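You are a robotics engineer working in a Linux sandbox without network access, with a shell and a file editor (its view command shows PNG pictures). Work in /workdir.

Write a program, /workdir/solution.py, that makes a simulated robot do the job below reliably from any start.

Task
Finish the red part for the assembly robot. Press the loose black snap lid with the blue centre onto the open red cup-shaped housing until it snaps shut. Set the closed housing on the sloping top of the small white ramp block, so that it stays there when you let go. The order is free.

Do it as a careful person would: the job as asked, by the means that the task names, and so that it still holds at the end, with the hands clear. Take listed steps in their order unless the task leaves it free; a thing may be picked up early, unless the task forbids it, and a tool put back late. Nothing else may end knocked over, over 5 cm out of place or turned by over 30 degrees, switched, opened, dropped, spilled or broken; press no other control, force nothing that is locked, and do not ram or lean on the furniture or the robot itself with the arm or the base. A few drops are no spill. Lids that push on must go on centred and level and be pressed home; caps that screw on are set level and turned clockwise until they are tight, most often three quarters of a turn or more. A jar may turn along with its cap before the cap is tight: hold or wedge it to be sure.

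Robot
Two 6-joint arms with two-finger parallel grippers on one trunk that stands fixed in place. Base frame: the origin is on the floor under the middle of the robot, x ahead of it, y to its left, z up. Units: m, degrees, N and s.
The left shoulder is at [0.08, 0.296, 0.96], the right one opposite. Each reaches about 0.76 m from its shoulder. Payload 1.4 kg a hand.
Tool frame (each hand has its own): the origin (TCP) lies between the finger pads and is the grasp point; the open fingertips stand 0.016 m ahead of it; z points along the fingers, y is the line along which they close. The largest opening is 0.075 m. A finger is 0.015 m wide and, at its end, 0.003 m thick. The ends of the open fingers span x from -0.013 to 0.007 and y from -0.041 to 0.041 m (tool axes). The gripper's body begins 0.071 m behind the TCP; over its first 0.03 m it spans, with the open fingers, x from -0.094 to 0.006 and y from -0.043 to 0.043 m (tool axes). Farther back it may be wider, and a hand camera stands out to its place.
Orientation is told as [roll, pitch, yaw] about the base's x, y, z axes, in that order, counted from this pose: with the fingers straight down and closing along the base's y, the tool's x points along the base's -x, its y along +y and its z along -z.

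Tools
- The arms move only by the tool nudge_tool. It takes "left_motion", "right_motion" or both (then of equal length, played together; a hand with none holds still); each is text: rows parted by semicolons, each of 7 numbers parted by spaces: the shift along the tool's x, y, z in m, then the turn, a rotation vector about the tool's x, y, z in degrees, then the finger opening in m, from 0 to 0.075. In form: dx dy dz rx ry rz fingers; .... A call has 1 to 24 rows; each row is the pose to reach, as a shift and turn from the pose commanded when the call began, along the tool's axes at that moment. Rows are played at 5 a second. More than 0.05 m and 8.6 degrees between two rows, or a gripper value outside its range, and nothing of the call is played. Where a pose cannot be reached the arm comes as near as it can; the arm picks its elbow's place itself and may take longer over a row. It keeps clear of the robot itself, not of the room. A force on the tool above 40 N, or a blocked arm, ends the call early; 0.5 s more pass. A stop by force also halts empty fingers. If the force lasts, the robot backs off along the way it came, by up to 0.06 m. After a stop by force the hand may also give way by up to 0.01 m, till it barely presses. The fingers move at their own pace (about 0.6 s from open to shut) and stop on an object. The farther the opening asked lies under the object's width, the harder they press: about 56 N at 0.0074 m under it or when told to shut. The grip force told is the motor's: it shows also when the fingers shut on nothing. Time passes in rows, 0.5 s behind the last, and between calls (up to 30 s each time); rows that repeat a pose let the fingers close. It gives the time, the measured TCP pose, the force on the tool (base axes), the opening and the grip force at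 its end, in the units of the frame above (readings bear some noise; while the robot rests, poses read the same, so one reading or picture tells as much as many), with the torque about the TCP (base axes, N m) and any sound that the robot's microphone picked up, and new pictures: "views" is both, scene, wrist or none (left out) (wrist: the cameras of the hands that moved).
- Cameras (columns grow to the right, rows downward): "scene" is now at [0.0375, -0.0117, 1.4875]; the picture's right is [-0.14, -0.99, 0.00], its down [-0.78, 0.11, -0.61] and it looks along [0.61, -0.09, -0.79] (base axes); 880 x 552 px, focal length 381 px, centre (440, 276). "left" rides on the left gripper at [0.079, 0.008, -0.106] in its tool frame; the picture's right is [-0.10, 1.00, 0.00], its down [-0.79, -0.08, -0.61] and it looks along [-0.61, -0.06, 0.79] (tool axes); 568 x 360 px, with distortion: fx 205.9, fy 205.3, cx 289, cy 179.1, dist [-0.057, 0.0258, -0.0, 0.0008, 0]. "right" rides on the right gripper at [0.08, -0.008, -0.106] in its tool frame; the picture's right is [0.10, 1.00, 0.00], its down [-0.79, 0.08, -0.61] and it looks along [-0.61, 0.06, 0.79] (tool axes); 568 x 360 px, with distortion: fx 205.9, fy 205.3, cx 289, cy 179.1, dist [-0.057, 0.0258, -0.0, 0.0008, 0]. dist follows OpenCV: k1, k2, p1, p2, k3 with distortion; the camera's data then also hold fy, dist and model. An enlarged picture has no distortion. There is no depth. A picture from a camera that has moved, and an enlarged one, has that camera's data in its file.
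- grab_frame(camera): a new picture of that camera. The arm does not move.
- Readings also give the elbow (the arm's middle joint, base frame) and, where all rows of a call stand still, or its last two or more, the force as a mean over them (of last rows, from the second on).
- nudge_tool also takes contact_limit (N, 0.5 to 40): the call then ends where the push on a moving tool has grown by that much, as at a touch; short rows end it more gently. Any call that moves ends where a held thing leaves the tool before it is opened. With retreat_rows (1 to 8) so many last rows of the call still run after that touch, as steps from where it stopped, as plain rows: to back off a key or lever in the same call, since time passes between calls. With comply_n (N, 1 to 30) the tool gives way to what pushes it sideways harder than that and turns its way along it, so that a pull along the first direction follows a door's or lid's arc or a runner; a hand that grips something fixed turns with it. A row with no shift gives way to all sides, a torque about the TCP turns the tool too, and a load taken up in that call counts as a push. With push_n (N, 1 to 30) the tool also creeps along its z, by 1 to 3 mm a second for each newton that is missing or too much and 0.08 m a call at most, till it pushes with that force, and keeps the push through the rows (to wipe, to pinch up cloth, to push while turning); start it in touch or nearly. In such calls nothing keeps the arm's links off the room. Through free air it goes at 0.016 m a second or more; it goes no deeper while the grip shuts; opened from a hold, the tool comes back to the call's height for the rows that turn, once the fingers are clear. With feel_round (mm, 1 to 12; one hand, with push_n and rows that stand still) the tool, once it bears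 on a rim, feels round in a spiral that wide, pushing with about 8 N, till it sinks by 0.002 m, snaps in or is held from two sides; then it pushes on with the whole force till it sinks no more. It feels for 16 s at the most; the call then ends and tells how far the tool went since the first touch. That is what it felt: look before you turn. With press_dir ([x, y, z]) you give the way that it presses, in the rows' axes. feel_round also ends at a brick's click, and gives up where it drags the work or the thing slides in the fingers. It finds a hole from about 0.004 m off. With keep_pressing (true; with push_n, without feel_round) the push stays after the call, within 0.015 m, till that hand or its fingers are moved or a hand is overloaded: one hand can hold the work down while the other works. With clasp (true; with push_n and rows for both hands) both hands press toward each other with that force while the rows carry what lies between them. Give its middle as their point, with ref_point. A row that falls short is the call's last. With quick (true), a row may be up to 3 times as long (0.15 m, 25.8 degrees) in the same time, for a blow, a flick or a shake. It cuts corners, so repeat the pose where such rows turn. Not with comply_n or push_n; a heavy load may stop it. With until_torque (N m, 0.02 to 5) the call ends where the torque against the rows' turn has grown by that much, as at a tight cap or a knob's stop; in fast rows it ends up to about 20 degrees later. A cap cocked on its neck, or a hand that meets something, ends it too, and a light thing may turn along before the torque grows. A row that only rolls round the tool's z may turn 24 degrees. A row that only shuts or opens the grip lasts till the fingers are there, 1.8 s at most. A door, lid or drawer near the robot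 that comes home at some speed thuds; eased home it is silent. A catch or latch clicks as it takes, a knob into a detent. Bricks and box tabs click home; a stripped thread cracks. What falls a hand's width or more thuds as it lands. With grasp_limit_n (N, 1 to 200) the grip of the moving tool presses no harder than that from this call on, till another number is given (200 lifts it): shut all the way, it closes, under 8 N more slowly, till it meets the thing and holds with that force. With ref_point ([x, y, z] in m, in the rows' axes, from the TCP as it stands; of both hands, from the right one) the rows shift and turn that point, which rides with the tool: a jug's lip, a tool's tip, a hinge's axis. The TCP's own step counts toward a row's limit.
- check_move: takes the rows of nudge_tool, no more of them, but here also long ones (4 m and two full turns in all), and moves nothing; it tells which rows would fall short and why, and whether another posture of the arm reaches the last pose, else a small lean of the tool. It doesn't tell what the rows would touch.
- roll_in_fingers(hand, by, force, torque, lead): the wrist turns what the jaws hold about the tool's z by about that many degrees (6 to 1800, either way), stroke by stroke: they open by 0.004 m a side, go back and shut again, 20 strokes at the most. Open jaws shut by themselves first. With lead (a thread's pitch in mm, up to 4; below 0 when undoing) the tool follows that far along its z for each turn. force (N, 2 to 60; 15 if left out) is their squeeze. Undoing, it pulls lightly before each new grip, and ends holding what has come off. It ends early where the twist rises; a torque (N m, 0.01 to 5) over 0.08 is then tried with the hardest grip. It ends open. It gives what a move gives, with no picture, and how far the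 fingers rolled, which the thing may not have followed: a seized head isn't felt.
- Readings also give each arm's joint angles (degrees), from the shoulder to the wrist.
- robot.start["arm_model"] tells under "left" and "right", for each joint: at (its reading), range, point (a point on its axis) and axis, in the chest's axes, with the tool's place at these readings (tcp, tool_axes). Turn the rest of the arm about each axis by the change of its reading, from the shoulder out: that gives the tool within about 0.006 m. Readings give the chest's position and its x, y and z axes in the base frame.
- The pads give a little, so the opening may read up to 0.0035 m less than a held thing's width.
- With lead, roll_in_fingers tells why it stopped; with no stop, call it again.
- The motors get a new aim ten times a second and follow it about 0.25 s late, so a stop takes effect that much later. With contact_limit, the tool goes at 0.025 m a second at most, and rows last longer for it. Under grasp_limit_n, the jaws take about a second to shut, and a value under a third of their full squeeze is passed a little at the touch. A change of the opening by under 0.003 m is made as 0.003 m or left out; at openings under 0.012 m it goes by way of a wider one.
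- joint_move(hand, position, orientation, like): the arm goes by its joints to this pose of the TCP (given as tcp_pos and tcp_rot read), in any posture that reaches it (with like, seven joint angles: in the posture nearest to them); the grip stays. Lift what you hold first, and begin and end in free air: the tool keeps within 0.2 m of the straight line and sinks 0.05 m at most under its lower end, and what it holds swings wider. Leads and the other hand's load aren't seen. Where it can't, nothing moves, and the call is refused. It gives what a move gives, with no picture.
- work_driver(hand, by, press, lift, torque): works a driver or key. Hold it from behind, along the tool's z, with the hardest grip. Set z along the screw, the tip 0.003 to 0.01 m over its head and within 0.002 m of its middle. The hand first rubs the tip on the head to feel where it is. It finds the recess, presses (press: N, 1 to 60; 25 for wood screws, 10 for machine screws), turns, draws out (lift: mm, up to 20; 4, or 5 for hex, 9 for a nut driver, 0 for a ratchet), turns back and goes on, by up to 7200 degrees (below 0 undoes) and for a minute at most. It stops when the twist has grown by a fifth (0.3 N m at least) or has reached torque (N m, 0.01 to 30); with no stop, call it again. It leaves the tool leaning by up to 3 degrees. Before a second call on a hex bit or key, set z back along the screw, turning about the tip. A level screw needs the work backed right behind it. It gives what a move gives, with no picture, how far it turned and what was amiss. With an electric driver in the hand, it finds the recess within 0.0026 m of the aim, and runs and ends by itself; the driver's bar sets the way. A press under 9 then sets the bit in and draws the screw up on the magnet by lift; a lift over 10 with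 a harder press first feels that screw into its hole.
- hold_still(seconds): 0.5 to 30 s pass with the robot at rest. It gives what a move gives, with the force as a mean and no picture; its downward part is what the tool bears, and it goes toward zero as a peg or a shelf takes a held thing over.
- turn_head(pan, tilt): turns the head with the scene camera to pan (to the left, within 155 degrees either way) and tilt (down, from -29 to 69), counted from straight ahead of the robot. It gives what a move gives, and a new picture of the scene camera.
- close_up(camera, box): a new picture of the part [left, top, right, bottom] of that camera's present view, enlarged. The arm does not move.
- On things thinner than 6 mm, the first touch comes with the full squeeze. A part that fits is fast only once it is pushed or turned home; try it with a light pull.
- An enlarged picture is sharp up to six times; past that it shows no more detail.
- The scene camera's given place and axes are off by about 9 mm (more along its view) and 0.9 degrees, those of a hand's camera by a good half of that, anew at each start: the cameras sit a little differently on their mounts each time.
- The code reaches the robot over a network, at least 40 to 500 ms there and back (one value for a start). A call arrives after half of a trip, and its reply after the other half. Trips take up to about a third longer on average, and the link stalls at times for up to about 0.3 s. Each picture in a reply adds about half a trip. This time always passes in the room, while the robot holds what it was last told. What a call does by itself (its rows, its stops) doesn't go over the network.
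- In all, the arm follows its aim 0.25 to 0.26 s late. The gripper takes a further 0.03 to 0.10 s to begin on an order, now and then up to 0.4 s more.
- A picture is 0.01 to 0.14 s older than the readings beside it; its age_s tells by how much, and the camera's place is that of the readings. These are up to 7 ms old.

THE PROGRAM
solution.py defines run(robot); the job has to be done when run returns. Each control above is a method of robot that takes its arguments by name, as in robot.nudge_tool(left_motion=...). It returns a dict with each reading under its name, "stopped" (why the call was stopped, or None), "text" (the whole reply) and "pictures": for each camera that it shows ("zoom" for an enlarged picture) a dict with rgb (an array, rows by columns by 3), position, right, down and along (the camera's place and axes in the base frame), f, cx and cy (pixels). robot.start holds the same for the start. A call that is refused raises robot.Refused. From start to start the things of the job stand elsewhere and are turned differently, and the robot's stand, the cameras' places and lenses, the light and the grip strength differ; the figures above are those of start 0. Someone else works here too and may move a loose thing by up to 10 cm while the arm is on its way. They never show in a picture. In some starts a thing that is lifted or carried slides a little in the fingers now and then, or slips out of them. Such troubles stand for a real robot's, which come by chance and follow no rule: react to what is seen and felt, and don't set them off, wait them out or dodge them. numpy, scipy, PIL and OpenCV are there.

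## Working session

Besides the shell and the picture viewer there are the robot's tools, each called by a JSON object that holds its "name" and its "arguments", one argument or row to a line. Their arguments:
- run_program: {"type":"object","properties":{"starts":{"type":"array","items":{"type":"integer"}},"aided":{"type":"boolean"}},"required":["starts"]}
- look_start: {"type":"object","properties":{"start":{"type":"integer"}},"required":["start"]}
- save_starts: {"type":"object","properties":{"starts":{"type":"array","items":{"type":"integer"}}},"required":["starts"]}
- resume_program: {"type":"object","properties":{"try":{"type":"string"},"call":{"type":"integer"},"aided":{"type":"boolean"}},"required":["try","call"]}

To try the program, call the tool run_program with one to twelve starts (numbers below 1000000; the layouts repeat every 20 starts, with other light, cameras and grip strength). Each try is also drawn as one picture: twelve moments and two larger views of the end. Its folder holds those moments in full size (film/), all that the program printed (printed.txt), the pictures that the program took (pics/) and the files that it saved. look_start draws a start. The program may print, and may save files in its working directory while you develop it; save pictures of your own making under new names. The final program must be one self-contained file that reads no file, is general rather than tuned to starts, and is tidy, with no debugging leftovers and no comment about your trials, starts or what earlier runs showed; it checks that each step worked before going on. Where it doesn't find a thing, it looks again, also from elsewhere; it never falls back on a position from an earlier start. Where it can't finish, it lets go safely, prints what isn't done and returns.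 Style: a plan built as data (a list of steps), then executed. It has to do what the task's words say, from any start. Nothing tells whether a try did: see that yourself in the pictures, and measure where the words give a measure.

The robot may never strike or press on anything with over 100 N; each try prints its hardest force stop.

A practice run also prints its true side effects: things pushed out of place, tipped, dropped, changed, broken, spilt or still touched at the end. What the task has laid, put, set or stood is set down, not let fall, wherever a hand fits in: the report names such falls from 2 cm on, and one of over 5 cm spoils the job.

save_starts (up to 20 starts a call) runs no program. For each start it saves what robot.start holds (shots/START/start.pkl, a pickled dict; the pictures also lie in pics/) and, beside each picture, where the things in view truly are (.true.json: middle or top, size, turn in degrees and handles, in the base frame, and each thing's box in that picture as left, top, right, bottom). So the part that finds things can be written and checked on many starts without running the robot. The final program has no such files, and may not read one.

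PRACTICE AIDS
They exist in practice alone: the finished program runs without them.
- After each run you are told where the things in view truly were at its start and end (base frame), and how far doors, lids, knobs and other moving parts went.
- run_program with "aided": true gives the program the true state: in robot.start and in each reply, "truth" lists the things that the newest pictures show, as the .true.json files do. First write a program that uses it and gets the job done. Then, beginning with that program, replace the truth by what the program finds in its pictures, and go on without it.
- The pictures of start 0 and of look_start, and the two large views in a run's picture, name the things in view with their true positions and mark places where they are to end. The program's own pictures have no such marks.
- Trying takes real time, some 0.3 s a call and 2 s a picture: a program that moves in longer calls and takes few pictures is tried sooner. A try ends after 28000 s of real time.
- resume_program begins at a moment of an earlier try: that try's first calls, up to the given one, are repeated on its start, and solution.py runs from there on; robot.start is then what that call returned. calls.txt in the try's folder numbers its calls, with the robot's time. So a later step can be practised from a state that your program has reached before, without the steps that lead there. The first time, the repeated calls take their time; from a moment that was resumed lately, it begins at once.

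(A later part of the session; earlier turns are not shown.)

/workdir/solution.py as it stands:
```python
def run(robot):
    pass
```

```bash
cd /workdir && ls && cat mk.sh && wc -l vis.py parts.py arm.py hand.py job.py dbg.py
```

```text
V.py
Vold.py
__pycache__
arm.py
dbg.py
dev.py
ends.py
exp.py
exp2.py
exp3.py
exp4.py
exp5.py
exp6.py
exp7.py
exp8.py
exp9.py
exp_lid.py
flat_cases.pkl
geo1.py
geo2.py
geo3.py
geo4.py
geo5.py
geo6.py
geo7.py
grid.py
hand.py
id1.py
id2.py
id3.py
job.py
keep
kin.py
mk.sh
old
parts.py
pics
plot.py
push.npy
push2.npy
ramp_bench.pkl
ramp_fits.pkl
ramp_views.pkl
runs
rv.py
shots
solution.py
st.py
start0
strip.py
t1.py
t10.py
t11.py
t12.py
t13.py
t14.py
t15.py
t16.py
t17.py
t18.py
t19.py
t2.py
t20.py
t21.py
t22.py
t23.py
t24.py
t25.pkl
t25.py
t26.py
t27.py
t28.py
t28a.txt
t28b.txt
t29.py
t3.py
t30.py
t31.py
t32.py
t33.py
t4.py
t5.py
t6.py
t7.py
t8.py
t9.py
view
vis.py
xlib.py
# debug build; `sh mk.sh final` strips the DBG lines
if [ "$1" = final ]; then cat vis.py parts.py arm.py hand.py job.py | grep -v '^ *DBG' > solution.py
else cat vis.py parts.py arm.py hand.py dbg.py job.py > solution.py; fi
cat vis.py parts.py arm.py hand.py job.py | grep -v '^ *DBG' > V.py
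  322 vis.py
  123 parts.py
   95 arm.py
  263 hand.py
  551 job.py
   48 dbg.py
 1402 total
```

```bash
cd /workdir && sh mk.sh final && cp solution.py keep/final_ctx10_a.py && cat solution.py | sed -n 1,560p
```

```text
"""Snaps the lid onto the red housing and sets the closed housing on the ramp block.

The head camera finds the parts, a plan is made as a list of steps, and each step is steered and checked
by the hand's own camera. When a step fails, the robot lets go safely, looks again and plans anew.
"""
import re
from collections import namedtuple
from contextlib import suppress

import cv2
import numpy as np
from scipy.optimize import least_squares
from scipy.spatial import ConvexHull
from scipy.spatial.transform import Rotation

UP = np.array([0.0, 0.0, 1.0])
MM = 0.001


# ---------------------------------------------------------------- geometry

def unit(v):
    return v / (np.linalg.norm(v, axis=-1, keepdims=True) + 1e-12)


def turn(degrees):
    return cv2.Rodrigues(np.radians(np.asarray(degrees, float)))[0]


def turn_of(matrix):
    return Rotation.from_matrix(matrix).as_rotvec(degrees=True)


def angle_between(a, b):
    return np.degrees(np.arctan2(np.linalg.norm(np.cross(a, b)), a @ b))


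def turn_onto(a, b):
    """The smallest rotation that takes direction a to direction b."""
    axis = np.cross(a, b)
    return turn(axis / (np.linalg.norm(axis) + 1e-12) * angle_between(a, b))


class Pose:
    def __init__(self, p, R=None):
        self.p = np.array(p, float)
        self.R = np.eye(3) if R is None else np.array(R, float)

    def __matmul__(self, other):
        if isinstance(other, Pose):
            return Pose(self.p + self.R @ other.p, self.R @ other.R)
        return np.asarray(other) @ self.R.T + self.p

    def inverse(self):
        return Pose(-self.R.T @ self.p, self.R.T)

    def shifted(self, by):
        return Pose(self.p + by, self.R)

    def toward(self, other, part):
        return Pose(self.p + part * (other.p - self.p), turn(part * turn_of(other.R @ self.R.T)) @ self.R)

    @property
    def axis(self):
        return self.R[:, 2]


# ---------------------------------------------------------------- finding shapes in pictures

class View:
    """A picture together with its camera."""

    def __init__(self, picture):
        self.rgb = cv2.GaussianBlur(np.asarray(picture["rgb"], np.float32), (0, 0), 0.8)
        axes = np.column_stack([picture[k] for k in ("right", "down", "along")])
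        self.pose = Pose(picture["position"], Rotation.from_matrix(axes).as_matrix())
        self.focal = np.array([picture["f"], picture.get("fy", picture["f"])], float)
        self.centre = np.array([picture["cx"], picture["cy"]], float) - 0.5
        self.radial = np.asarray(picture.get("dist", (0, 0)), float)[:2]
        self.size = np.array(self.rgb.shape[1::-1])

    def stretch(self, xy):
        r2 = np.minimum((xy ** 2).sum(-1, keepdims=True), 4.0)
        return 1 + self.radial[0] * r2 + self.radial[1] * r2 ** 2

    def project(self, points):
        local = (points - self.pose.p) @ self.pose.R
        xy = local[..., :2] / np.maximum(local[..., 2:], MM)
        return xy * self.stretch(xy) * self.focal + self.centre

    def ray(self, pixel):
        xy = bent = (np.asarray(pixel, float) - self.centre) / self.focal
        for _ in range(8):
            xy = bent / self.stretch(xy)
        return unit(np.append(xy, np.ones_like(xy[..., :1]), -1)) @ self.pose.R.T

    def at_height(self, pixel, z):
        ray = self.ray(pixel)
        return self.pose.p + ray * (z - self.pose.p[2]) / min(ray[2], -0.01)

    def scale(self, point):
        """Pixels for a metre at that point."""
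        return self.focal[0] / max((point - self.pose.p) @ self.pose.axis, 0.01)

    def shows(self, pixels, margin=0):
        return ((pixels >= margin) & (pixels <= self.size - 1 - margin)).all(-1)

    def sample(self, pixels):
        x, y = np.moveaxis(pixels.astype(np.float32), -1, 0)
        return cv2.remap(self.rgb, x, y, cv2.INTER_LINEAR, borderMode=cv2.BORDER_REPLICATE)


def feature(name, rgb):
    """How red, blue or pale (less like wood) a colour is; "shade" and "any" give channels that may go either way."""
    r, g, b = np.moveaxis(rgb, -1, 0)
    if name == "red":
        return (r - g) / (r + g + 20)
    if name == "blue":
        return (b - r) / (b + r + 60)
    if name == "pale":
        return np.log((b + 12) / (r + 12))
    shade = np.log(r + g + 40)
    return shade[..., None] if name == "shade" else np.stack([shade, 1.5 * feature("pale", rgb)], -1)


def rings(*profile):
    """Points of a turned piece, from (radius, height) pairs in mm."""
    a = np.linspace(0, 2 * np.pi, 120, endpoint=False)
    return MM * np.vstack([np.c_[r * np.cos(a), r * np.sin(a), np.full_like(a, h)] for r, h in profile])


def outline(view, pose, cloud, count):
    """Evenly spread points on the outline of a convex piece, their outward normals, and the outline."""
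    pixels = view.project(pose @ cloud)
    a = cv2.convexHull(pixels.astype(np.float32), returnPoints=False).ravel()
    b = np.roll(a, -1)
    steps = pixels[b] - pixels[a]
    lengths = np.linalg.norm(steps, axis=1) + 1e-9
    ends = np.cumsum(lengths)
    along = (np.arange(count) + 0.5) * ends[-1] / count
    k = np.searchsorted(ends, along)
    rest = ((ends[k] - along) / lengths[k])[:, None]
    normals = steps[k, ::-1] * (1, -1) / lengths[k, None]
    return cloud[a[k]] * rest + cloud[b[k]] * (1 - rest), normals, pixels[a].astype(np.float32)


def cover(view, cloud, pose):
    return cv2.convexHull(view.project(pose @ cloud).astype(np.float32))


def within(polygon, pixels, margin=0.0):
    return np.array([cv2.pointPolygonTest(polygon, (float(u), float(v)), True) > -margin
                     for u, v in pixels], bool)


class Turned:
    """A turned part: convex pieces, each with the picture feature that falls off at its outline."""

    freedom = np.array([1, 1, 0])

    def __init__(self, *pieces, mark=None, above=-1.0):
        self.pieces, self.mark, self.above = pieces, mark, above * MM
        self.cloud = np.vstack([cloud for _, cloud, _ in pieces])
        self.hull = ConvexHull(self.cloud).equations

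    def edges(self, view, pose):
        lines = [outline(view, pose, cloud, count) for _, cloud, count in self.pieces]
        for (kind, _, _), line in zip(self.pieces, lines):
            points, normals, _ = line
            keep = points[:, 2] > self.above
            for other in lines:
                if other is not line:
                    keep &= ~within(other[2], view.project(pose @ points), 1.0)
            yield kind, points[keep], normals[keep]
        if self.mark is not None:
            yield "blue", *outline(view, pose, self.mark, 100)[:2]


class Block:
    """A flat-sided part made of convex pieces, each given by its edges (pairs of corners in mm)."""

    freedom = np.array([1, 1, 1])

    def __init__(self, *pieces):
        pieces = [MM * np.array(piece, float) for piece in pieces]
        self.corners = [piece.reshape(-1, 3) for piece in pieces]
        self.faces = [ConvexHull(corners).equations for corners in self.corners]
        self.cloud = np.vstack(pieces).reshape(-1, 3)
        self.hull = ConvexHull(self.cloud).equations
        points, tangents = [], []
        for a, b in np.vstack(pieces):
            count = int(np.linalg.norm(b - a) / (2.5 * MM))
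            points += [a + (b - a) * (n + 0.5) / count for n in range(count)]
            tangents += [unit(b - a)] * count
        self.points, self.tangents = np.array(points), np.array(tangents)

    def edges(self, view, pose):
        toward = unit(pose.inverse() @ view.pose.p - self.points)
        seen = np.ones(len(self.points), bool)
        for faces in self.faces:
            depth = -(self.points @ faces[:, :3].T + faces[:, 3]) - 0.3 * MM
            rate = toward @ faces[:, :3].T
            reached = depth / np.where(rate == 0, 1e-9, rate)
            enters = np.where(rate < 0, reached, 0).max(1).clip(0)
            leaves = np.where(rate >= 0, reached, np.inf).min(1)
            seen &= enters >= leaves
        points = self.points[seen]
        pixels = view.project(pose @ points)
        steps = view.project(pose @ (points + self.tangents[seen] * MM)) - pixels
        normals = unit(steps[:, ::-1] * (1, -1))
        outlines = [cover(view, corners, pose) for corners in self.corners]
        ahead, behind = (~np.any([within(polygon, pixels + normals * way * view.scale(pose.p) * 0.1 * MM)
                                  for polygon in outlines], axis=0) for way in (1, -1))
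        rim = ahead | behind
        yield "pale", points[rim], np.where(ahead[:, None], normals, -normals)[rim]
        yield "shade", points[~rim], normals[~rim]


def find_edges(view, kind, pixels, normals, reach):
    """For each point the offset along its normal to the best edge nearby, and that edge's strength."""
    offsets = np.arange(-reach - 4, reach + 5.0)
    line = pixels[:, None] + offsets[:, None] * normals[:, None]
    tangents = (normals[:, ::-1] * (1, -1))[:, None]
    colours = np.mean([view.sample(line + k * tangents) for k in (-2, 0, 2)], axis=0)
    change = np.linalg.norm(colours[:, :-2] - colours[:, 2:], axis=2)
    level = feature(kind, colours)
    drop = level[:, :-2] - level[:, 2:]
    if drop.ndim == 3:
        drop = np.linalg.norm(drop, axis=2)
    offsets, rows = offsets[1:-1], np.arange(len(pixels))
    nearness = (1 - 0.5 * (offsets / reach) ** 2) * (np.abs(offsets) <= reach)
    rough = np.clip(np.argmax(np.sqrt(np.maximum(drop, 0) * change) * nearness, axis=1), 3, len(offsets) - 4)
    best = rough + np.argmax([change[rows, rough + k] for k in range(-2, 3)], axis=0) - 2
    before, peak, after = (change[rows, best + k] for k in (-1, 0, 1))
    fine = 0.5 * (before - after) / np.minimum(before - 2 * peak + after, -1e-9)
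    return offsets[best] + np.clip(fine, -1, 1), drop[rows, rough] * (peak >= np.maximum(before, after))


EDGE_STRENGTH = {"red": 0.05, "blue": 0.025, "pale": 0.02, "shade": 0.03, "any": 0.03}
LEAST_SHOWN = 0.6       # edges that are hidden beyond this part of them count as not found


def fit(view, shape, guess, lean=5.0, reaches=(3, 2, 1.2, 0.8, 0.8), covers=()):
    """Moves the shape's edges onto the picture's. Gives the pose and the share of edges found."""
    pose, share = guess, 0.0
    leeway = 0.05 * np.linalg.norm(guess.p - view.pose.p)
    for reach_mm in reaches:
        scale = view.scale(pose.p) * MM
        reach = int(np.clip(round(reach_mm * scale), 3, 45))
        found, wanted = [], 0
        for kind, points, normals in shape.edges(view, pose):
            wanted += LEAST_SHOWN * len(points)
            pixels = view.project(pose @ points)
            keep = view.shows(pixels, 4)
            for polygon in covers:
                keep &= ~within(polygon, pixels, scale)
            if keep.any():
                offsets, strength = find_edges(view, kind, pixels[keep], normals[keep], reach)
                found.append((points[keep], normals[keep], offsets, strength / EDGE_STRENGTH[kind]))
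        if sum(len(f[0]) for f in found) < 30:
            return pose, 0.0
        points, normals, offsets, strength = (np.concatenate(column) for column in zip(*found))
        targets = view.project(pose @ points) + normals * offsets[:, None]
        weights = np.clip(strength - 0.5, 0, 1)
        spread = max(0.6, reach / 6)
        start = pose

        def moved(x):
            return Pose(start.p + x[:3] * MM, start.R @ turn(x[3:] * shape.freedom))

        def misses(x):
            return ((view.project(moved(x) @ points) - targets) * normals).sum(1)

        def residuals(x):
            off = misses(x) / spread
            robust = np.sign(off) * np.sqrt(np.log1p(off ** 2))
            pose = moved(x)
            return np.r_[0.5 * weights * robust, (pose.axis - guess.axis) / np.radians(lean), x[5] / 20,
                         (pose.p - guess.p) / leeway]

        x = least_squares(residuals, np.zeros(6), method="lm", max_nfev=200).x
        pose = moved(x)
        matched = (np.abs(misses(x)) < max(1.5, 0.4 * scale)) & (strength > 1)
        share = matched.sum() / max(len(matched), wanted)
    return pose, share


def search(view, shape, guesses, radius, keep=3):
    """Slides each guess across the picture and gives the placings whose edges match best."""
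    shrink = min(1.0, 1 / (view.scale(guesses[0].p) * MM))
    small = cv2.resize(view.rgb, None, fx=shrink, fy=shrink, interpolation=cv2.INTER_AREA)
    half = int(radius * view.scale(guesses[0].p) * shrink) + 1
    maps, results = {}, []

    def edge_map(kind, sector):
        if (kind, sector) not in maps:
            level = feature(kind, small)
            dx, dy = (cv2.Sobel(level, cv2.CV_32F, *order).reshape(level.shape) / 8 for order in ((1, 0), (0, 1)))
            c, s = np.cos(sector * np.pi / 8), np.sin(sector * np.pi / 8)
            across, along = -(dx * c + dy * s), np.abs(dy * c - dx * s)
            if level.ndim == 3:
                across, along = np.linalg.norm(across, axis=2), np.linalg.norm(along, axis=2)
            match = np.clip((across - along) / (1.5 * EDGE_STRENGTH[kind]), 0, 1).astype(np.float32)
            maps[kind, sector] = np.pad(cv2.GaussianBlur(match, (0, 0), 1.0), 2 * half)
        return maps[kind, sector]

    for guess in guesses:
        total, count = np.zeros((2 * half + 1,) * 2, np.float32), 0
        for kind, points, normals in shape.edges(view, guess):
            cells = np.rint((view.project(guess @ points) + 0.5) * shrink - 0.5).astype(int) + half
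            sectors = np.rint(np.arctan2(normals[:, 1], normals[:, 0]) * 8 / np.pi).astype(int) % 16
            count += len(points)
            for (u, v), sector in zip(cells, sectors):
                window = edge_map(kind, sector)[v:v + 2 * half + 1, u:u + 2 * half + 1]
                if min(u, v) >= 0 and window.shape == total.shape:
                    total += window
        _, score, _, best = cv2.minMaxLoc(total)
        middle = guess @ shape.cloud.mean(0)
        ray = view.ray(view.project(middle) + (np.array(best) - half) / shrink)
        there = view.pose.p + ray * ((middle - view.pose.p) @ view.pose.axis) / (ray @ view.pose.axis)
        results.append((score / max(count, 1), guess.shifted(there - middle)))
    return [pose for _, pose in sorted(results, key=lambda result: -result[0])[:keep]]


# ---------------------------------------------------------------- the parts (mm, origin under the middle)

BENCH_Z = 0.92
RAMP_SLOPE = 22.0


def ramp_top(x):
    return 21.4 - x * np.tan(np.radians(RAMP_SLOPE))


def ramp_shape():
    def across(x, z, end=24.8):
        return (x, -24.8, z), (x, end, z)

    def along(y, above):
        return (-27, y, ramp_top(-27) + above), (27, y, ramp_top(27) + above)

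    def uprights(corners, low, high):
        return [((x, y, low(x)), (x, y, high(x))) for x, y in corners]

    corners = [(a * x, b * y) for x, y in ((31, 24.8), (29.8, 26)) for a in (-1, 1) for b in (-1, 1)]
    wedge = [across(31, 0), across(-31, 0), ((-29.8, 26, 0), (29.8, 26, 0)), ((-29.8, -26, 0), (29.8, -26, 0)),
             across(-31, 31.2), across(-28.8, ramp_top(-28.8)), across(27.2, ramp_top(27.2), 23.6),
             along(-26, -1.1), along(-24.9, 0), along(23.6, 0),
             *uprights(corners, lambda x: 0, lambda x: ramp_top(x) - 2.7)]
    lip = [across(31, 13.5), across(27.9, 14.7, 23.6),
           *uprights([(x, y) for x in (27.2, 31) for y in (-24.8, 24.8)], lambda x: 8, lambda x: 9)]
    rail = [along(26, 2.6), along(23.7, 2.4),
            *uprights([(x, y) for x in (-27, 27) for y in (23.6, 26)], lambda x: ramp_top(x) - 2, ramp_top)]
    return Block(wedge, lip, rail)


def lid_shapes(height):
    disc = rings((19.91, height + 4.13), (19.91, height + 9.23), (19.35, height + 9.95))
    return ("any", disc, 140), rings((8.96, height + 10.25))


LID_HOME = 22.1
FLANGE_RADIUS = 22.6
FLANGE = ("red", rings((FLANGE_RADIUS, 0), (FLANGE_RADIUS, 2.8)), 140)
(DISC, CENTRE), (SHUT_DISC, SHUT_CENTRE) = lid_shapes(0), lid_shapes(LID_HOME)
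HOUSING = Turned(FLANGE, ("red", rings((19.72, 2.8), (19.87, 24.3), (17.75, 26.57)), 140))
CLOSED = Turned(FLANGE, ("red", rings((19.72, 2.8), (19.87, 24.3)), 140), SHUT_DISC, mark=SHUT_CENTRE)
LID = Turned(DISC, mark=CENTRE)
LID_TOP = Turned(DISC, mark=CENTRE, above=4.5)
RAMP = ramp_shape()
SPOT = "spot"

NAME = {HOUSING: "housing", CLOSED: "closed housing", LID: "lid", RAMP: "ramp", SPOT: "free spot"}
SURE_FIT = {HOUSING: 0.85, CLOSED: 0.8, LID: 0.8, LID_TOP: 0.8, RAMP: 0.8}
GOOD_FIT = {HOUSING: 0.5, CLOSED: 0.6, LID: 0.6, RAMP: 0.45}
FAIR_FIT = 0.4
LEAN_COST = 0.02        # of a fit's share, for leaning from the guess by as much as is expected
RAMP_LEAN = 1.0         # the ramp's faint edges show its lean badly, so it is held to what is known already
PATCH = {HOUSING: ("red", 0.013, 300, 3500), CLOSED: ("red", 0.008, 200, 3500),      # colour, height, mm²
         LID: ("blue", 0.01, 40, 500), RAMP: ("pale", 0.02, 700, 6500)}
WORK_AREA = np.array([(0.25, -0.55), (0.73, 0.55)])     # corners of the part of the bench that the arms reach
ABOVE_WOOD = {"red": 0.22, "blue": 0.33, "pale": 0.16}


def colours_at(view, points):
    pixels = view.project(points)
    pixels = np.rint(pixels[view.shows(pixels)]).astype(int)
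    return view.rgb[pixels[:, 1], pixels[:, 0]]


def wood_colour(view):
    samples = colours_at(view, np.array([(x, y, BENCH_Z) for x in np.linspace(0.4, 0.65, 12)
                                         for y in np.linspace(-0.25, 0.3, 24)]))
    if len(samples) < 10:
        samples = view.rgb.reshape(-1, 3)
    return np.median(samples[samples.sum(1) >= np.median(samples.sum(1))], axis=0)


def unlike_wood(kind, colours, wood):
    return feature(kind, colours) > feature(kind, wood) + ABOVE_WOOD[kind]


def patches(view, shape):
    """Places on the bench where a patch of the part's colour and rough size shows."""
    kind, height, least, most = PATCH[shape]
    wood = wood_colour(view)
    mask = unlike_wood(kind, view.rgb, wood)
    if shape is RAMP:
        mask &= view.rgb.sum(2) > 0.6 * wood.sum()
    _, _, stats, middles = cv2.connectedComponentsWithStats(mask.astype(np.uint8))
    found = []
    for area, middle in zip(stats[1:, cv2.CC_STAT_AREA], middles[1:]):
        place = view.at_height(middle, BENCH_Z + height)
        at_hand = (WORK_AREA[0] < place[:2]).all() and (place[:2] < WORK_AREA[1]).all()
        if at_hand and least < area / (view.scale(place) * MM) ** 2 < most:
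            found.append(Pose(place - UP * height))
    return sorted(found, key=lambda pose: np.linalg.norm(pose.p[:2] - WORK_AREA.mean(0)))


def bare_places(view):
    """Places on the near part of the bench with nothing but wood around them."""
    wood, disc = wood_colour(view), rings(*((radius, 0) for radius in range(10, 61, 10)))
    for x in np.arange(0.38, 0.55, 0.02):
        for y in np.arange(-0.26, 0.27, 0.02):
            place = Pose((x, y, BENCH_Z))
            colours = colours_at(view, place @ disc)
            taken = unlike_wood("red", colours, wood) | unlike_wood("pale", colours, wood)
            if len(colours) == len(disc) and taken.mean() < 0.02:
                yield place


def locate(view, shape, guess, radius, lean, any_turn=False, covers=()):
    """The part's pose near the guess and the share of its edges that were found."""
    if shape is RAMP and not any_turn:
        lean = RAMP_LEAN
    fits = [] if any_turn else [fit(view, shape, guess, lean, covers=covers)]
    if fits and fits[0][1] >= SURE_FIT[shape]:
        return fits[0]
    sight = guess.p - view.pose.p
    depths = (0,) if np.linalg.norm(sight) > 0.4 else (-0.016, -0.008, 0, 0.008, 0.016)
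    yaws = range(0, 360, 8) if any_turn else (-5, 0, 5) if shape is RAMP else (0,)
    guesses = [Pose(guess.p + unit(sight) * depth, guess.R @ turn(UP * yaw)) for depth in depths for yaw in yaws]
    starts = search(view, shape, guesses, radius, keep=4 if shape is RAMP else 2)
    fits += [fit(view, shape, start, lean, covers=covers) for start in starts]
    return max(fits, key=lambda result: result[1] - LEAN_COST * angle_between(result[0].axis, guess.axis) / lean)


# ---------------------------------------------------------------- the arms

FINGERS_DOWN = np.diag([-1.0, 1.0, -1.0])
JOINTS = [0, 1, 3, 4, 5, 6]
STIFFNESS = np.radians([80, 80, 80, 40, 10, 10])          # N m for a degree of lag
FRICTION = np.array([0.15, 0.8, 0.55, 0.4, 0.22, 0.33])   # degrees by which a moving joint lags
LEAST_TURN = np.array([0.05, 0.15, 0.15, 0.15, 0.15, 0.15])
STRAIGHT_ELBOW = 15.0
SHOULDER, ELBOW, WRIST = 1, 2, 3
ELBOW_PACE = 0.1                                          # most that the elbow's leverage may change in a row


def tool_turn(heading, tilt):
    """Fingers that close level and lean outward along the heading."""
    return turn(UP * heading) @ turn((0, -tilt, 0)) @ FINGERS_DOWN


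class Arm:
    """The kinematics of an arm, from the robot's own description of it."""

    def __init__(self, start, side):
        model = start["arm_model"][side]
        self.zero, self.limits, points, self.axes = (np.array(model[key], float)[JOINTS]
                                                     for key in ("at", "range", "point", "axis"))
        self.limits += (2, -2)
        self.limits[ELBOW, 0] = STRAIGHT_ELBOW
        self.axes = unit(self.axes)
        self.points = points + start["chest position"]
        self.length = np.linalg.norm(np.diff(points[SHOULDER:WRIST + 1], axis=0), axis=1).sum()
        self.tool = Pose(np.add(model["tcp"], start["chest position"]),
                         Rotation.from_matrix(np.transpose(model["tool_axes"])).as_matrix())

    def state(self, joints):
        """The tool's pose, and how it shifts (m) and turns (rad) for a radian of each joint."""
        link, points, axes = Pose((0, 0, 0)), [], []
        for point, axis, angle in zip(self.points, self.axes, joints - self.zero):
            points.append(link @ point)
            axes.append(link.R @ axis)
            R = turn(axis * angle)
            link = link @ Pose(point - R @ point, R)
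        tool = link @ self.tool
        return tool, np.hstack([np.cross(axes, tool.p - np.array(points)), axes]).T

    def solve(self, goal, joints):
        """The joint angles for a pose of the tool, or None where it is out of reach."""
        errors = [np.inf] * 3
        while len(errors) < 33:
            tool, rates = self.state(joints)
            miss = np.r_[goal.p - tool.p, np.radians(turn_of(goal.R @ tool.R.T))]
            errors.append(np.linalg.norm(miss))
            if errors[-1] < 5e-5:
                return joints
            if errors[-1] > 0.95 * errors[-4]:
                break
            step = np.degrees(np.linalg.solve(rates.T @ rates + 1e-5 * np.eye(6), rates.T @ miss))
            joints = np.clip(joints + step / max(1, np.abs(step).max() / 20), *self.limits.T)
        return None

    def line(self, start, end, stride):
        """Rows for a straight move between two postures; they get shorter as the elbow nears straight."""
        origin, goal = self.state(start)[0], self.state(end)[0]
        step, parts = origin.inverse() @ goal, np.linspace(0, 1, 41)
        wrist = self.tool.inverse() @ self.points[WRIST]
        spans = np.linalg.norm([origin.toward(goal, part) @ wrist - self.points[SHOULDER] for part in parts], axis=1)
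        bends = np.sqrt(np.maximum(1 - (spans / self.length) ** 2, 0) + 0.005)
        even = max(np.linalg.norm(step.p) / stride, np.linalg.norm(turn_of(step.R)) / 7, 0.5) / 40
        rows = np.r_[0, np.cumsum(np.maximum(np.abs(np.diff(1 / bends)) / ELBOW_PACE, even))]
        marks = np.linspace(0, rows[-1], int(np.ceil(rows[-1])) + 1)[1:]
        return [Pose((0, 0, 0)).toward(step, part) for part in np.interp(marks, rows, parts)]

    def lag_for(self, joints, lever, force):
        """By how much the soft joints must be aimed ahead to push with this force, at `lever` from the TCP."""
        return self.state(joints)[1].T @ np.r_[force, np.cross(lever, force)] / STIFFNESS

    def stray(self, joints, lag):
        """How far the aim lies from the tool under that lag."""
        return np.linalg.norm(self.state(joints + lag)[0].p - self.state(joints)[0].p)

    def reach(self, point):
        return np.linalg.norm((point - self.points[0])[:2])

    def outward(self, point):
        return unit((point - self.points[0]) * (1, 1, 0))

    def heading(self, point):
        x, y, _ = self.outward(point)
        return np.degrees(np.arctan2(y, x))

    def station(self, heading, reach, tilt):
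        """A pose well above the bench; the heading counts away from the other arm."""
        heading *= np.sign(self.points[0, 1])
        place = self.points[0] * (1, 1, 0) + turn(UP * heading) @ (reach, 0, BENCH_Z + 0.115)
        return Pose(place, tool_turn(heading, tilt))


# ---------------------------------------------------------------- eyes and hands

TIP = np.array([0.0062, 0.0, 0.0155])      # midway between the corners of the fingertips, in the tool's frame
TIP_HALF_THICKNESS = 0.0013
FINE_JOINTS = [0, 1, 3]
WIDE, READY, SHUT = 0.075, 0.056, 0.0
FINGERTIP_STATIONS = ((5, 0.33), (-10, 0.34), (-22, 0.36), (-3, 0.38), (15, 0.37), (-30, 0.4))
ROWS = 24
LONGEST_LAG = 0.105                        # an aim farther from the tool than this counts as a blocked arm


def fingertips(opening):
    span = np.array([0, opening / 2 + TIP_HALF_THICKNESS, 0])
    return np.array([TIP - span, TIP + span])


def hand_balls(opening):
    """Centres and radii of balls that fill out the fingers and the gripper's body; the camera comes last."""
```

```bash
cd /workdir && cat solution.py | sed -n 561,960p
```

```text
    finger = MM * np.array([(4, 14, 2), (-4, 14, 2), (3, 0, 3), (-18, 0, 3), (2, -15, 4), (-16, -15, 4),
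                            (-34, -15, 4), (2, -35, 4), (-27, -35, 4), (-56, -35, 4)])
    balls = [(x, side * (opening / 2 + radius), z, radius) for x, z, radius in finger for side in (-1, 1)]
    balls += [(x, y, -0.085, 0.015) for x in (-0.08, -0.04, 0) for y in (-0.03, 0, 0.03)]
    balls = np.array(balls + [(0.05, 0, -0.13, 0.015), (0.088, 0, -0.118, 0.026)])
    return balls[:, :3], balls[:, 3]


class Trouble(Exception):
    """A step did not work; the robot lets go, looks again and plans anew."""


class Eye:
    """A camera that finds the parts."""

    name = "scene"
    lean = 1.5

    def __init__(self, robot, sounds):
        self.robot, self.sounds = robot, sounds
        self.whole = View(robot.start["pictures"][self.name])

    def listen(self, reply):
        """Adds the lid's sounds to the list that all eyes and hands share."""
        self.sounds += re.findall("snap|pop", str(reply.get("heard")))
        return reply

    def take(self, reply):
        self.listen(reply)
        return View(next(iter(reply["pictures"].values())))

    def overview(self):
        self.whole = self.take(self.robot.grab_frame(camera=self.name))

    def close_up(self, points, margin):
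        pixels = self.whole.project(points)
        border = margin * self.whole.scale(points.mean(0))
        low, high = pixels.min(0) - border, pixels.max(0) + border
        size = np.clip(high - low, self.whole.size / 6, self.whole.size)
        corner = np.clip((low + high - size) / 2, 0, self.whole.size - size)
        return self.take(self.robot.close_up(camera=self.name, box=[int(v) for v in (*corner, *(corner + size))]))

    def spot(self, view, shape, guess, radius, before=(), any_turn=False):
        """The shape's pose near the guess and how well it fits; `before` lists shapes and poses that may hide it."""
        covers = [cover(view, other.cloud, pose) for other, pose in before]
        pose, share = locate(view, shape, guess, radius, self.lean, any_turn, covers)
        return pose, share


class Hand(Eye):
    """An arm with its gripper and camera. `pose` is the tool's pose as read, put right by what the camera saw."""

    lean = 6.0

    def __init__(self, robot, sounds, side):
        self.name = side
        super().__init__(robot, sounds)
        self.arm = Arm(robot.start, side)
        self.lag = np.zeros(6)
        self.reply = robot.start
        self.mount = self.read().inverse() @ self.whole.pose
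        self.skew = np.eye(3)
        self.knows_camera = False
        self.large_errors = []
        self.opening = WIDE
        self.load = self.held = None
        self.note()

    def read(self):
        rpy = Rotation.from_euler("xyz", self.reply[self.name + "_tcp_rot"], degrees=True)
        return Pose(self.reply[self.name + "_tcp_pos"], rpy.as_matrix() @ FINGERS_DOWN)

    def note(self, reply=None):
        self.reply = reply or self.reply
        self.pose = self.read() @ Pose((0, 0, 0), self.skew)
        self.width = self.reply[self.name + "_gripper_width"]
        self.joints = np.array(self.reply[self.name + "_joint angles"])[JOINTS]
        self.whole.pose = self.pose @ self.mount

    def take(self, reply):
        if self.name + "_tcp_pos" in reply:
            self.note(reply)
        view = super().take(reply)
        view.pose = self.pose @ self.mount
        return view

    @property
    def tip(self):
        return self.pose @ TIP

    @property
    def load_pose(self):
        return self.pose @ self.held

    @property
    def grips(self):
        return self.opening == SHUT and 0.033 < self.width < 0.047

    def joints_for(self, goal):
        step = self.read().inverse() @ Pose(goal.p, goal.R @ self.skew.T)
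        return self.arm.solve(self.arm.state(self.joints)[0] @ step, self.joints)

    def play(self, steps):
        """Plays these shifts of the motors' aim, told in the tool's frame, in as few calls as may be."""
        origin = Pose((0, 0, 0))
        for first in range(0, len(steps), ROWS):
            rows = [origin.inverse() @ step for step in steps[first:first + ROWS]]
            text = ";".join(" ".join(f"{v:.5f}" for v in (*row.p, *turn_of(row.R), self.opening)) for row in rows)
            self.note(self.listen(self.robot.nudge_tool(**{self.name + "_motion": text})))
            origin = origin @ rows[-1]
            if self.reply["stopped"]:
                self.lag = np.zeros(6)
                raise Trouble(f"the {self.name} hand was stopped: {self.reply['stopped']}")

    def drive(self, change, stride=0.035, hold=0, loaded=False):
        """Shifts the motors' aim by these angles, in a straight line, and keeps track of how far each joint lags."""
        before, aim = self.joints, self.joints + self.lag
        way = self.arm.line(aim, aim + change, stride)
        self.play(way + way[-1:] * hold)
        self.lag = aim + change - self.joints
        if self.load and not self.grips:
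            raise Trouble(f"the {NAME[self.load]} has left the {self.name} hand")
        if not loaded:
            moved = self.joints - before
            self.lag += 0.5 * (np.abs(moved) > 0.35) * (np.sign(moved) * FRICTION - self.lag)

    def advance(self, angles, stride=0.035, loaded=False):
        """Turns the joints by these angles, allowing for their friction; the others are left at ease."""
        way = np.sign(angles)
        self.drive(angles + way * np.maximum(FRICTION, way * self.lag) - self.lag, stride, loaded=loaded)

    def go(self, goal, near=0.006, stride=0.035):
        """Moves straight through free air."""
        for _ in range(2):
            joints = self.joints_for(goal)
            if joints is None:
                raise Trouble(f"the {self.name} hand cannot reach its goal")
            angles = joints - self.joints
            self.advance(angles * (np.abs(angles) > LEAST_TURN), stride)
            miss = np.linalg.norm(goal.p - self.pose.p)
            if miss > 0.018 and goal.p[2] < self.pose.p[2] + 0.01:
                self.ease()
                raise Trouble(f"the {self.name} hand was held up")
            if miss < near:
                return

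    def travel(self, goal, stride=0.035):
        """Moves through free air, with the fingers leaning as much farther outward as the reach needs."""
        across = np.cross(self.arm.outward(goal.p), UP)
        for lean in range(0, 45, 4):
            R = turn(across * lean) @ goal.R
            leaning = Pose(goal @ TIP - R @ TIP, R)
            if self.joints_for(leaning.shifted(self.arm.outward(goal.p) * 0.012)) is not None:
                break
        self.go(leaning, stride=stride)

    def creep(self, shift, least):
        """Shifts the fingertips finely, by one joint for each direction: base, shoulder and wrist."""
        rates = self.arm.state(self.joints)[1][:, FINE_JOINTS]
        rates = rates[:3] + np.cross(rates[3:].T, self.tip - self.pose.p).T
        turns = np.linalg.solve(rates, shift)
        angles = np.zeros(6)
        angles[FINE_JOINTS] = np.degrees(turns) * (np.abs(turns) * np.linalg.norm(rates, axis=0) > least)
        self.advance(angles, stride=0.008)

    def sink(self, depth):
        """Lowers the hand by the shoulder alone, which keeps it from straying sideways."""
        rate = self.arm.state(self.joints)[1][2, SHOULDER]
        self.advance(np.eye(6)[SHOULDER] * np.degrees(-depth / rate), stride=0.004, loaded=depth > 0)

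    def touch_down(self):
        """Lowers the load until something bears it, so that the hand sinks no farther."""
        patience = 6
        for _ in range(40):
            height = self.pose.p[2]
            self.sink(0.003)
            patience = 3 if height - self.pose.p[2] > 0.0012 else patience - 1
            if patience == 0:
                return
        raise Trouble(f"the {self.name} hand found nothing to set its load on")

    def lean_on(self, point, force):
        """Changes the push of the hand at that point by this force, and leaves its pose as it is."""
        self.drive(self.arm.lag_for(self.joints, point - self.pose.p, force), stride=0.01, hold=1, loaded=True)

    def ease(self):
        self.drive(-self.lag, stride=0.01, loaded=True)

    def set_fingers(self, opening):
        self.opening, self.load = opening, None
        self.drive(np.zeros(6), hold=2)

    def fingertip_error(self, view):
        """How far from their true place the view shows the two dark fingertips, or None if it doesn't."""
        tips = fingertips(self.width)
        scale = view.scale(self.pose @ tips[0])
        grid = np.dstack(np.meshgrid(*map(np.arange, view.size))).astype(float)
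        grey, rays = view.rgb[..., :2].sum(2), []
        for tip in self.pose @ tips:
            pixel = view.project(tip)
            ahead = unit(view.project(tip + self.pose.R @ (MM, 0, 0)) - pixel)
            near = np.linalg.norm(grid - pixel, axis=2) < 0.022 * scale
            dark, light = np.percentile(grey[near], (2, 60))
            mask = near & (grey < (dark + light) / 2)
            _, labels, stats, _ = cv2.connectedComponentsWithStats(mask.astype(np.uint8))
            if light < 1.4 * dark or len(stats) < 2:
                return None
            finger = grid[labels == 1 + np.argmax(stats[1:, cv2.CC_STAT_AREA])]
            reach = finger @ ahead
            end = finger[reach > reach.max() - 0.7 * MM * scale].mean(0)
            rays.append(view.ray(end + ahead * (reach.max() - end @ ahead)) @ self.pose.R)
        ranges = np.linalg.lstsq(np.column_stack([-rays[0], rays[1]]), tips[1] - tips[0], rcond=None)[0]
        errors = self.mount.p + ranges[:, None] * np.array(rays) - tips
        return errors.mean(0) if np.linalg.norm(errors[1] - errors[0]) < 0.003 else None

    def learn_camera(self):
        """Finds the camera's true place on the hand from where it sees the fingertips.

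        They stay put in the picture as the hand moves, so in the brightest of several looks they alone are dark.
        """
        brightest, error = 0, None
        for looks, (heading, reach) in enumerate(FINGERTIP_STATIONS, 1):
            self.travel(self.arm.station(heading, reach, 0))
            view = self.close_up(self.pose @ fingertips(WIDE), 0.02)
            view.rgb = brightest = np.maximum(brightest, view.rgb)
            earlier, error = error, self.fingertip_error(view)
            if looks >= 3 and earlier is not None and error is not None and np.linalg.norm(error - earlier) < MM:
                self.mount, self.knows_camera = self.mount.shifted(-error), True
                return self.note()
        raise Trouble(f"the {self.name} camera does not see the fingertips well")

    def level_by(self, seen, axis):
        """Takes the hand's true lean from a part whose axis is known; gives that part's corrected pose."""
        in_tool = self.pose.inverse() @ seen
        skew = self.read().R.T @ turn_onto(seen.axis, axis) @ self.pose.R
        if np.linalg.norm(turn_of(skew)) < 12:
            self.skew = skew
            self.note()
        return self.pose @ in_tool


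# ---------------------------------------------------------------- choosing how to hold a part

SEAT = {HOUSING: Pose(UP * LID_HOME * MM), SPOT: Pose((0, 0, 0)),
        RAMP: Pose(MM * np.array([5.0, -4.0, ramp_top(5.0)]), turn((0, RAMP_SLOPE, 0)))}
SHORT_OF_LIP = Pose((-0.0105, 0, 0))
# Of the fingertips above the part's foot. The closed housing is taken by its lid alone, since fingers that
# press on both can pry the lid off.
GRIP_HEIGHT = {LID: 0.0046, HOUSING: 0.011, CLOSED: 0.027}
TILTS = (28, 31, 25, 34, 22, 37, 40, 43, 46, 49, 53, 57)        # of the fingers against the part's axis
SWINGS = (0, 10, -10, 20, -20, 30, -30, 45, -45)                # of the hand about the part's axis
LEANS = {HOUSING: (0,), SPOT: (0,), RAMP: (0, 4, 8, 12, 16, 20)}    # of the load against its seat
SNAP_FORCE = 22.0
AMPLE_ROOM = 0.015
AMPLE_REACH, LEAST_REACH = 0.014, 0.002
PRESS_REACH = 0.006                                             # more reach to spare for pressing
DETOUR_COST, STRETCH_COST = 2.5, 100.0                          # of one more transfer, and of one at full stretch


def gaps(points, radii, others):
    """For each of the other parts, how near these balls come to it."""
    return [((pose.inverse() @ points @ shape.hull[:, :3].T + shape.hull[:, 3]).max(1) - radii).min()
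            for shape, pose in others]


def parts_but(places, part):
    return [(shape, pose) for shape, pose in places.items() if shape not in (part, SPOT)]


def stance(hand, place, grip, others, spare, force=0.0):
    """The best way round to hold a part at that place, with reach to spare: a cost, and the tool's pose or None."""
    arm, (points, radii) = hand.arm, hand_balls(READY)
    heading = arm.heading(place.p) - np.degrees(np.arctan2(-grip.R[0, 1], grip.R[1, 1]))
    options = []
    for swing in SWINGS:
        tool = Pose(place.p, turn_onto(UP, place.axis) @ turn(UP * (heading + swing))) @ grip
        rooms = np.array(gaps(tool @ points, radii, others) + [(tool @ points[-1])[2] - radii[-1] - BENCH_Z])
        if rooms.min() > 0:
            options.append((abs(swing) / 15 + 400 * np.maximum(AMPLE_ROOM - rooms, 0).sum(), tool))
    for cost, tool in sorted(options, key=lambda option: option[0])[:4]:
        joints = hand.joints_for(tool.shifted(arm.outward(place.p) * spare + UP * 0.015))
        if joints is not None and arm.stray(joints, arm.lag_for(joints, tool.R @ TIP, -UP * force)) < LONGEST_LAG:
            return cost, tool
    return np.inf, None


def seating(hand, part, onto, places, grip, spare, force=0.0):
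    """The same on the part's seat. On a far ramp it may come down leaning, on the near edge of its foot."""
    seat = places[onto] @ (SEAT[onto] @ SHORT_OF_LIP if onto is RAMP else SEAT[onto])
    spare = spare + PRESS_REACH * (onto is HOUSING)
    for lean in LEANS[onto]:
        leaning = Pose(seat.p + seat.axis * FLANGE_RADIUS * MM * np.sin(np.radians(lean)),
                       turn(np.cross(hand.arm.outward(seat.p), UP) * lean) @ seat.R)
        cost, tool = stance(hand, leaning, grip, parts_but(places, part), spare, force)
        if tool:
            return cost + lean / 4, tool
    return np.inf, None


def grasp_for(hand, part, onto, places, spare_here, spare_there):
    """The grasp that suits both the part's place and its seat: a cost, and the tool's pose or None."""
    best, force = (np.inf, None), SNAP_FORCE * (onto is HOUSING)
    for tilt in TILTS:
        bias = abs(tilt - TILTS[0]) / (4 if onto is HOUSING else 8)
        if bias < best[0]:
            R = tool_turn(0, tilt)
            grip = Pose(UP * GRIP_HEIGHT[part] - R @ TIP, R)
            cost, tool = stance(hand, places[part], grip, parts_but(places, part), spare_here)
            if tool:
                cost += bias + seating(hand, part, onto, places, grip, spare_there, force)[0]
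            if cost < best[0]:
                best = cost, tool
    return best


# ---------------------------------------------------------------- the job

Step = namedtuple("Step", "action hand part onto")
Landing = namedtuple("Landing", "off_centre off_level aimed_gap widest_gap step drift")

ROUNDS = 14
LANDING_TRIES = 20
TRAVEL_HEIGHT = 0.075
CARRY_HEIGHT = {LID: 0.038, HOUSING: 0.02, CLOSED: 0.02}
GRIP_SLACK = {LID: 0.0012, HOUSING: 0.003, CLOSED: 0.0012}
LANDING = {
    HOUSING: Landing(off_centre=0.0014, off_level=3.2, aimed_gap=0.0012, widest_gap=0.0037, step=0.015, drift=0.04),
    RAMP: Landing(off_centre=0.0022, off_level=6.0, aimed_gap=0.001, widest_gap=0.003, step=0.005, drift=0.008)}
MORE_GAP, MOST_GAP = 0.004, 0.012       # allowed over the ramp after each failed landing, and in all
HEAD_AIMS = ((5, 50), (25, 50), (-20, 50), (5, 62))
PUSHES = (8, 6, 2, 2, 2, 2, 2)
HOME_GAP = 0.0009
ASKEW_LEAN, ASKEW_GAP = 3.5, 0.002


class Job:
    def __init__(self, robot):
        self.robot = robot
        self.sounds = []
        self.head = Eye(robot, self.sounds)
        self.hands = [Hand(robot, self.sounds, side) for side in ("left", "right")]
        self.places = {}
        self.set_flat = False
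        self.spare = AMPLE_REACH
        self.allowance = 0.0
        self.aim = None

    @property
    def snapped(self):
        """Whether the lid has snapped home and has not popped off since."""
        return self.sounds[-1:] == ["snap"]

    @property
    def body(self):
        return CLOSED if self.snapped else HOUSING

    def on_ramp(self):
        """Whether the closed housing has been set down flat on the ramp, not dropped there, and has stayed."""
        if not (self.set_flat and self.snapped and CLOSED in self.places and RAMP in self.places):
            return False
        seat, housing = self.places[RAMP] @ SEAT[RAMP], self.places[CLOSED]
        return np.linalg.norm(housing.p - seat.p) < 0.015 and angle_between(housing.axis, seat.axis) < 10

    # -------- looking

    def viewpoints(self):
        for pan, tilt in HEAD_AIMS:
            self.head.whole = self.head.take(self.robot.turn_head(pan=pan, tilt=tilt))
            yield self.head
        self.robot.turn_head(pan=HEAD_AIMS[0][0], tilt=HEAD_AIMS[0][1])
        for hand in self.hands:
            for heading in (10, -30):
                hand.travel(hand.arm.station(heading, 0.34, 10))
                hand.overview()
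                yield hand
            self.park(hand)

    def survey(self):
        """Parks the arms and finds the parts, from one viewpoint after another."""
        for hand in self.hands:
            self.park(hand)
        wanted = (RAMP, CLOSED) if self.snapped else (RAMP, HOUSING, LID)
        earlier, self.places = self.places, {}
        for eye in self.viewpoints():
            for part in wanted:
                if part not in self.places:
                    self.find(eye, part, earlier.get(part))
            if len(self.places) == len(wanted):
                for hand in self.hands:
                    self.park(hand)
                self.head.overview()
                return
        missing = " and the ".join(NAME[part] for part in wanted if part not in self.places)
        self.places = {part: pose for part, pose in earlier.items() if part is RAMP}
        raise Trouble(f"the {missing} cannot be seen")

    def find(self, eye, part, earlier):
        """Looks closely at each likely place; the height of what a part stands on gives its range."""
        guesses, middle = patches(eye.whole, part)[:4], UP * PATCH[part][1]
        if part is RAMP and earlier and all(np.linalg.norm(guess.p - earlier.p) > 0.03 for guess in guesses):
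```

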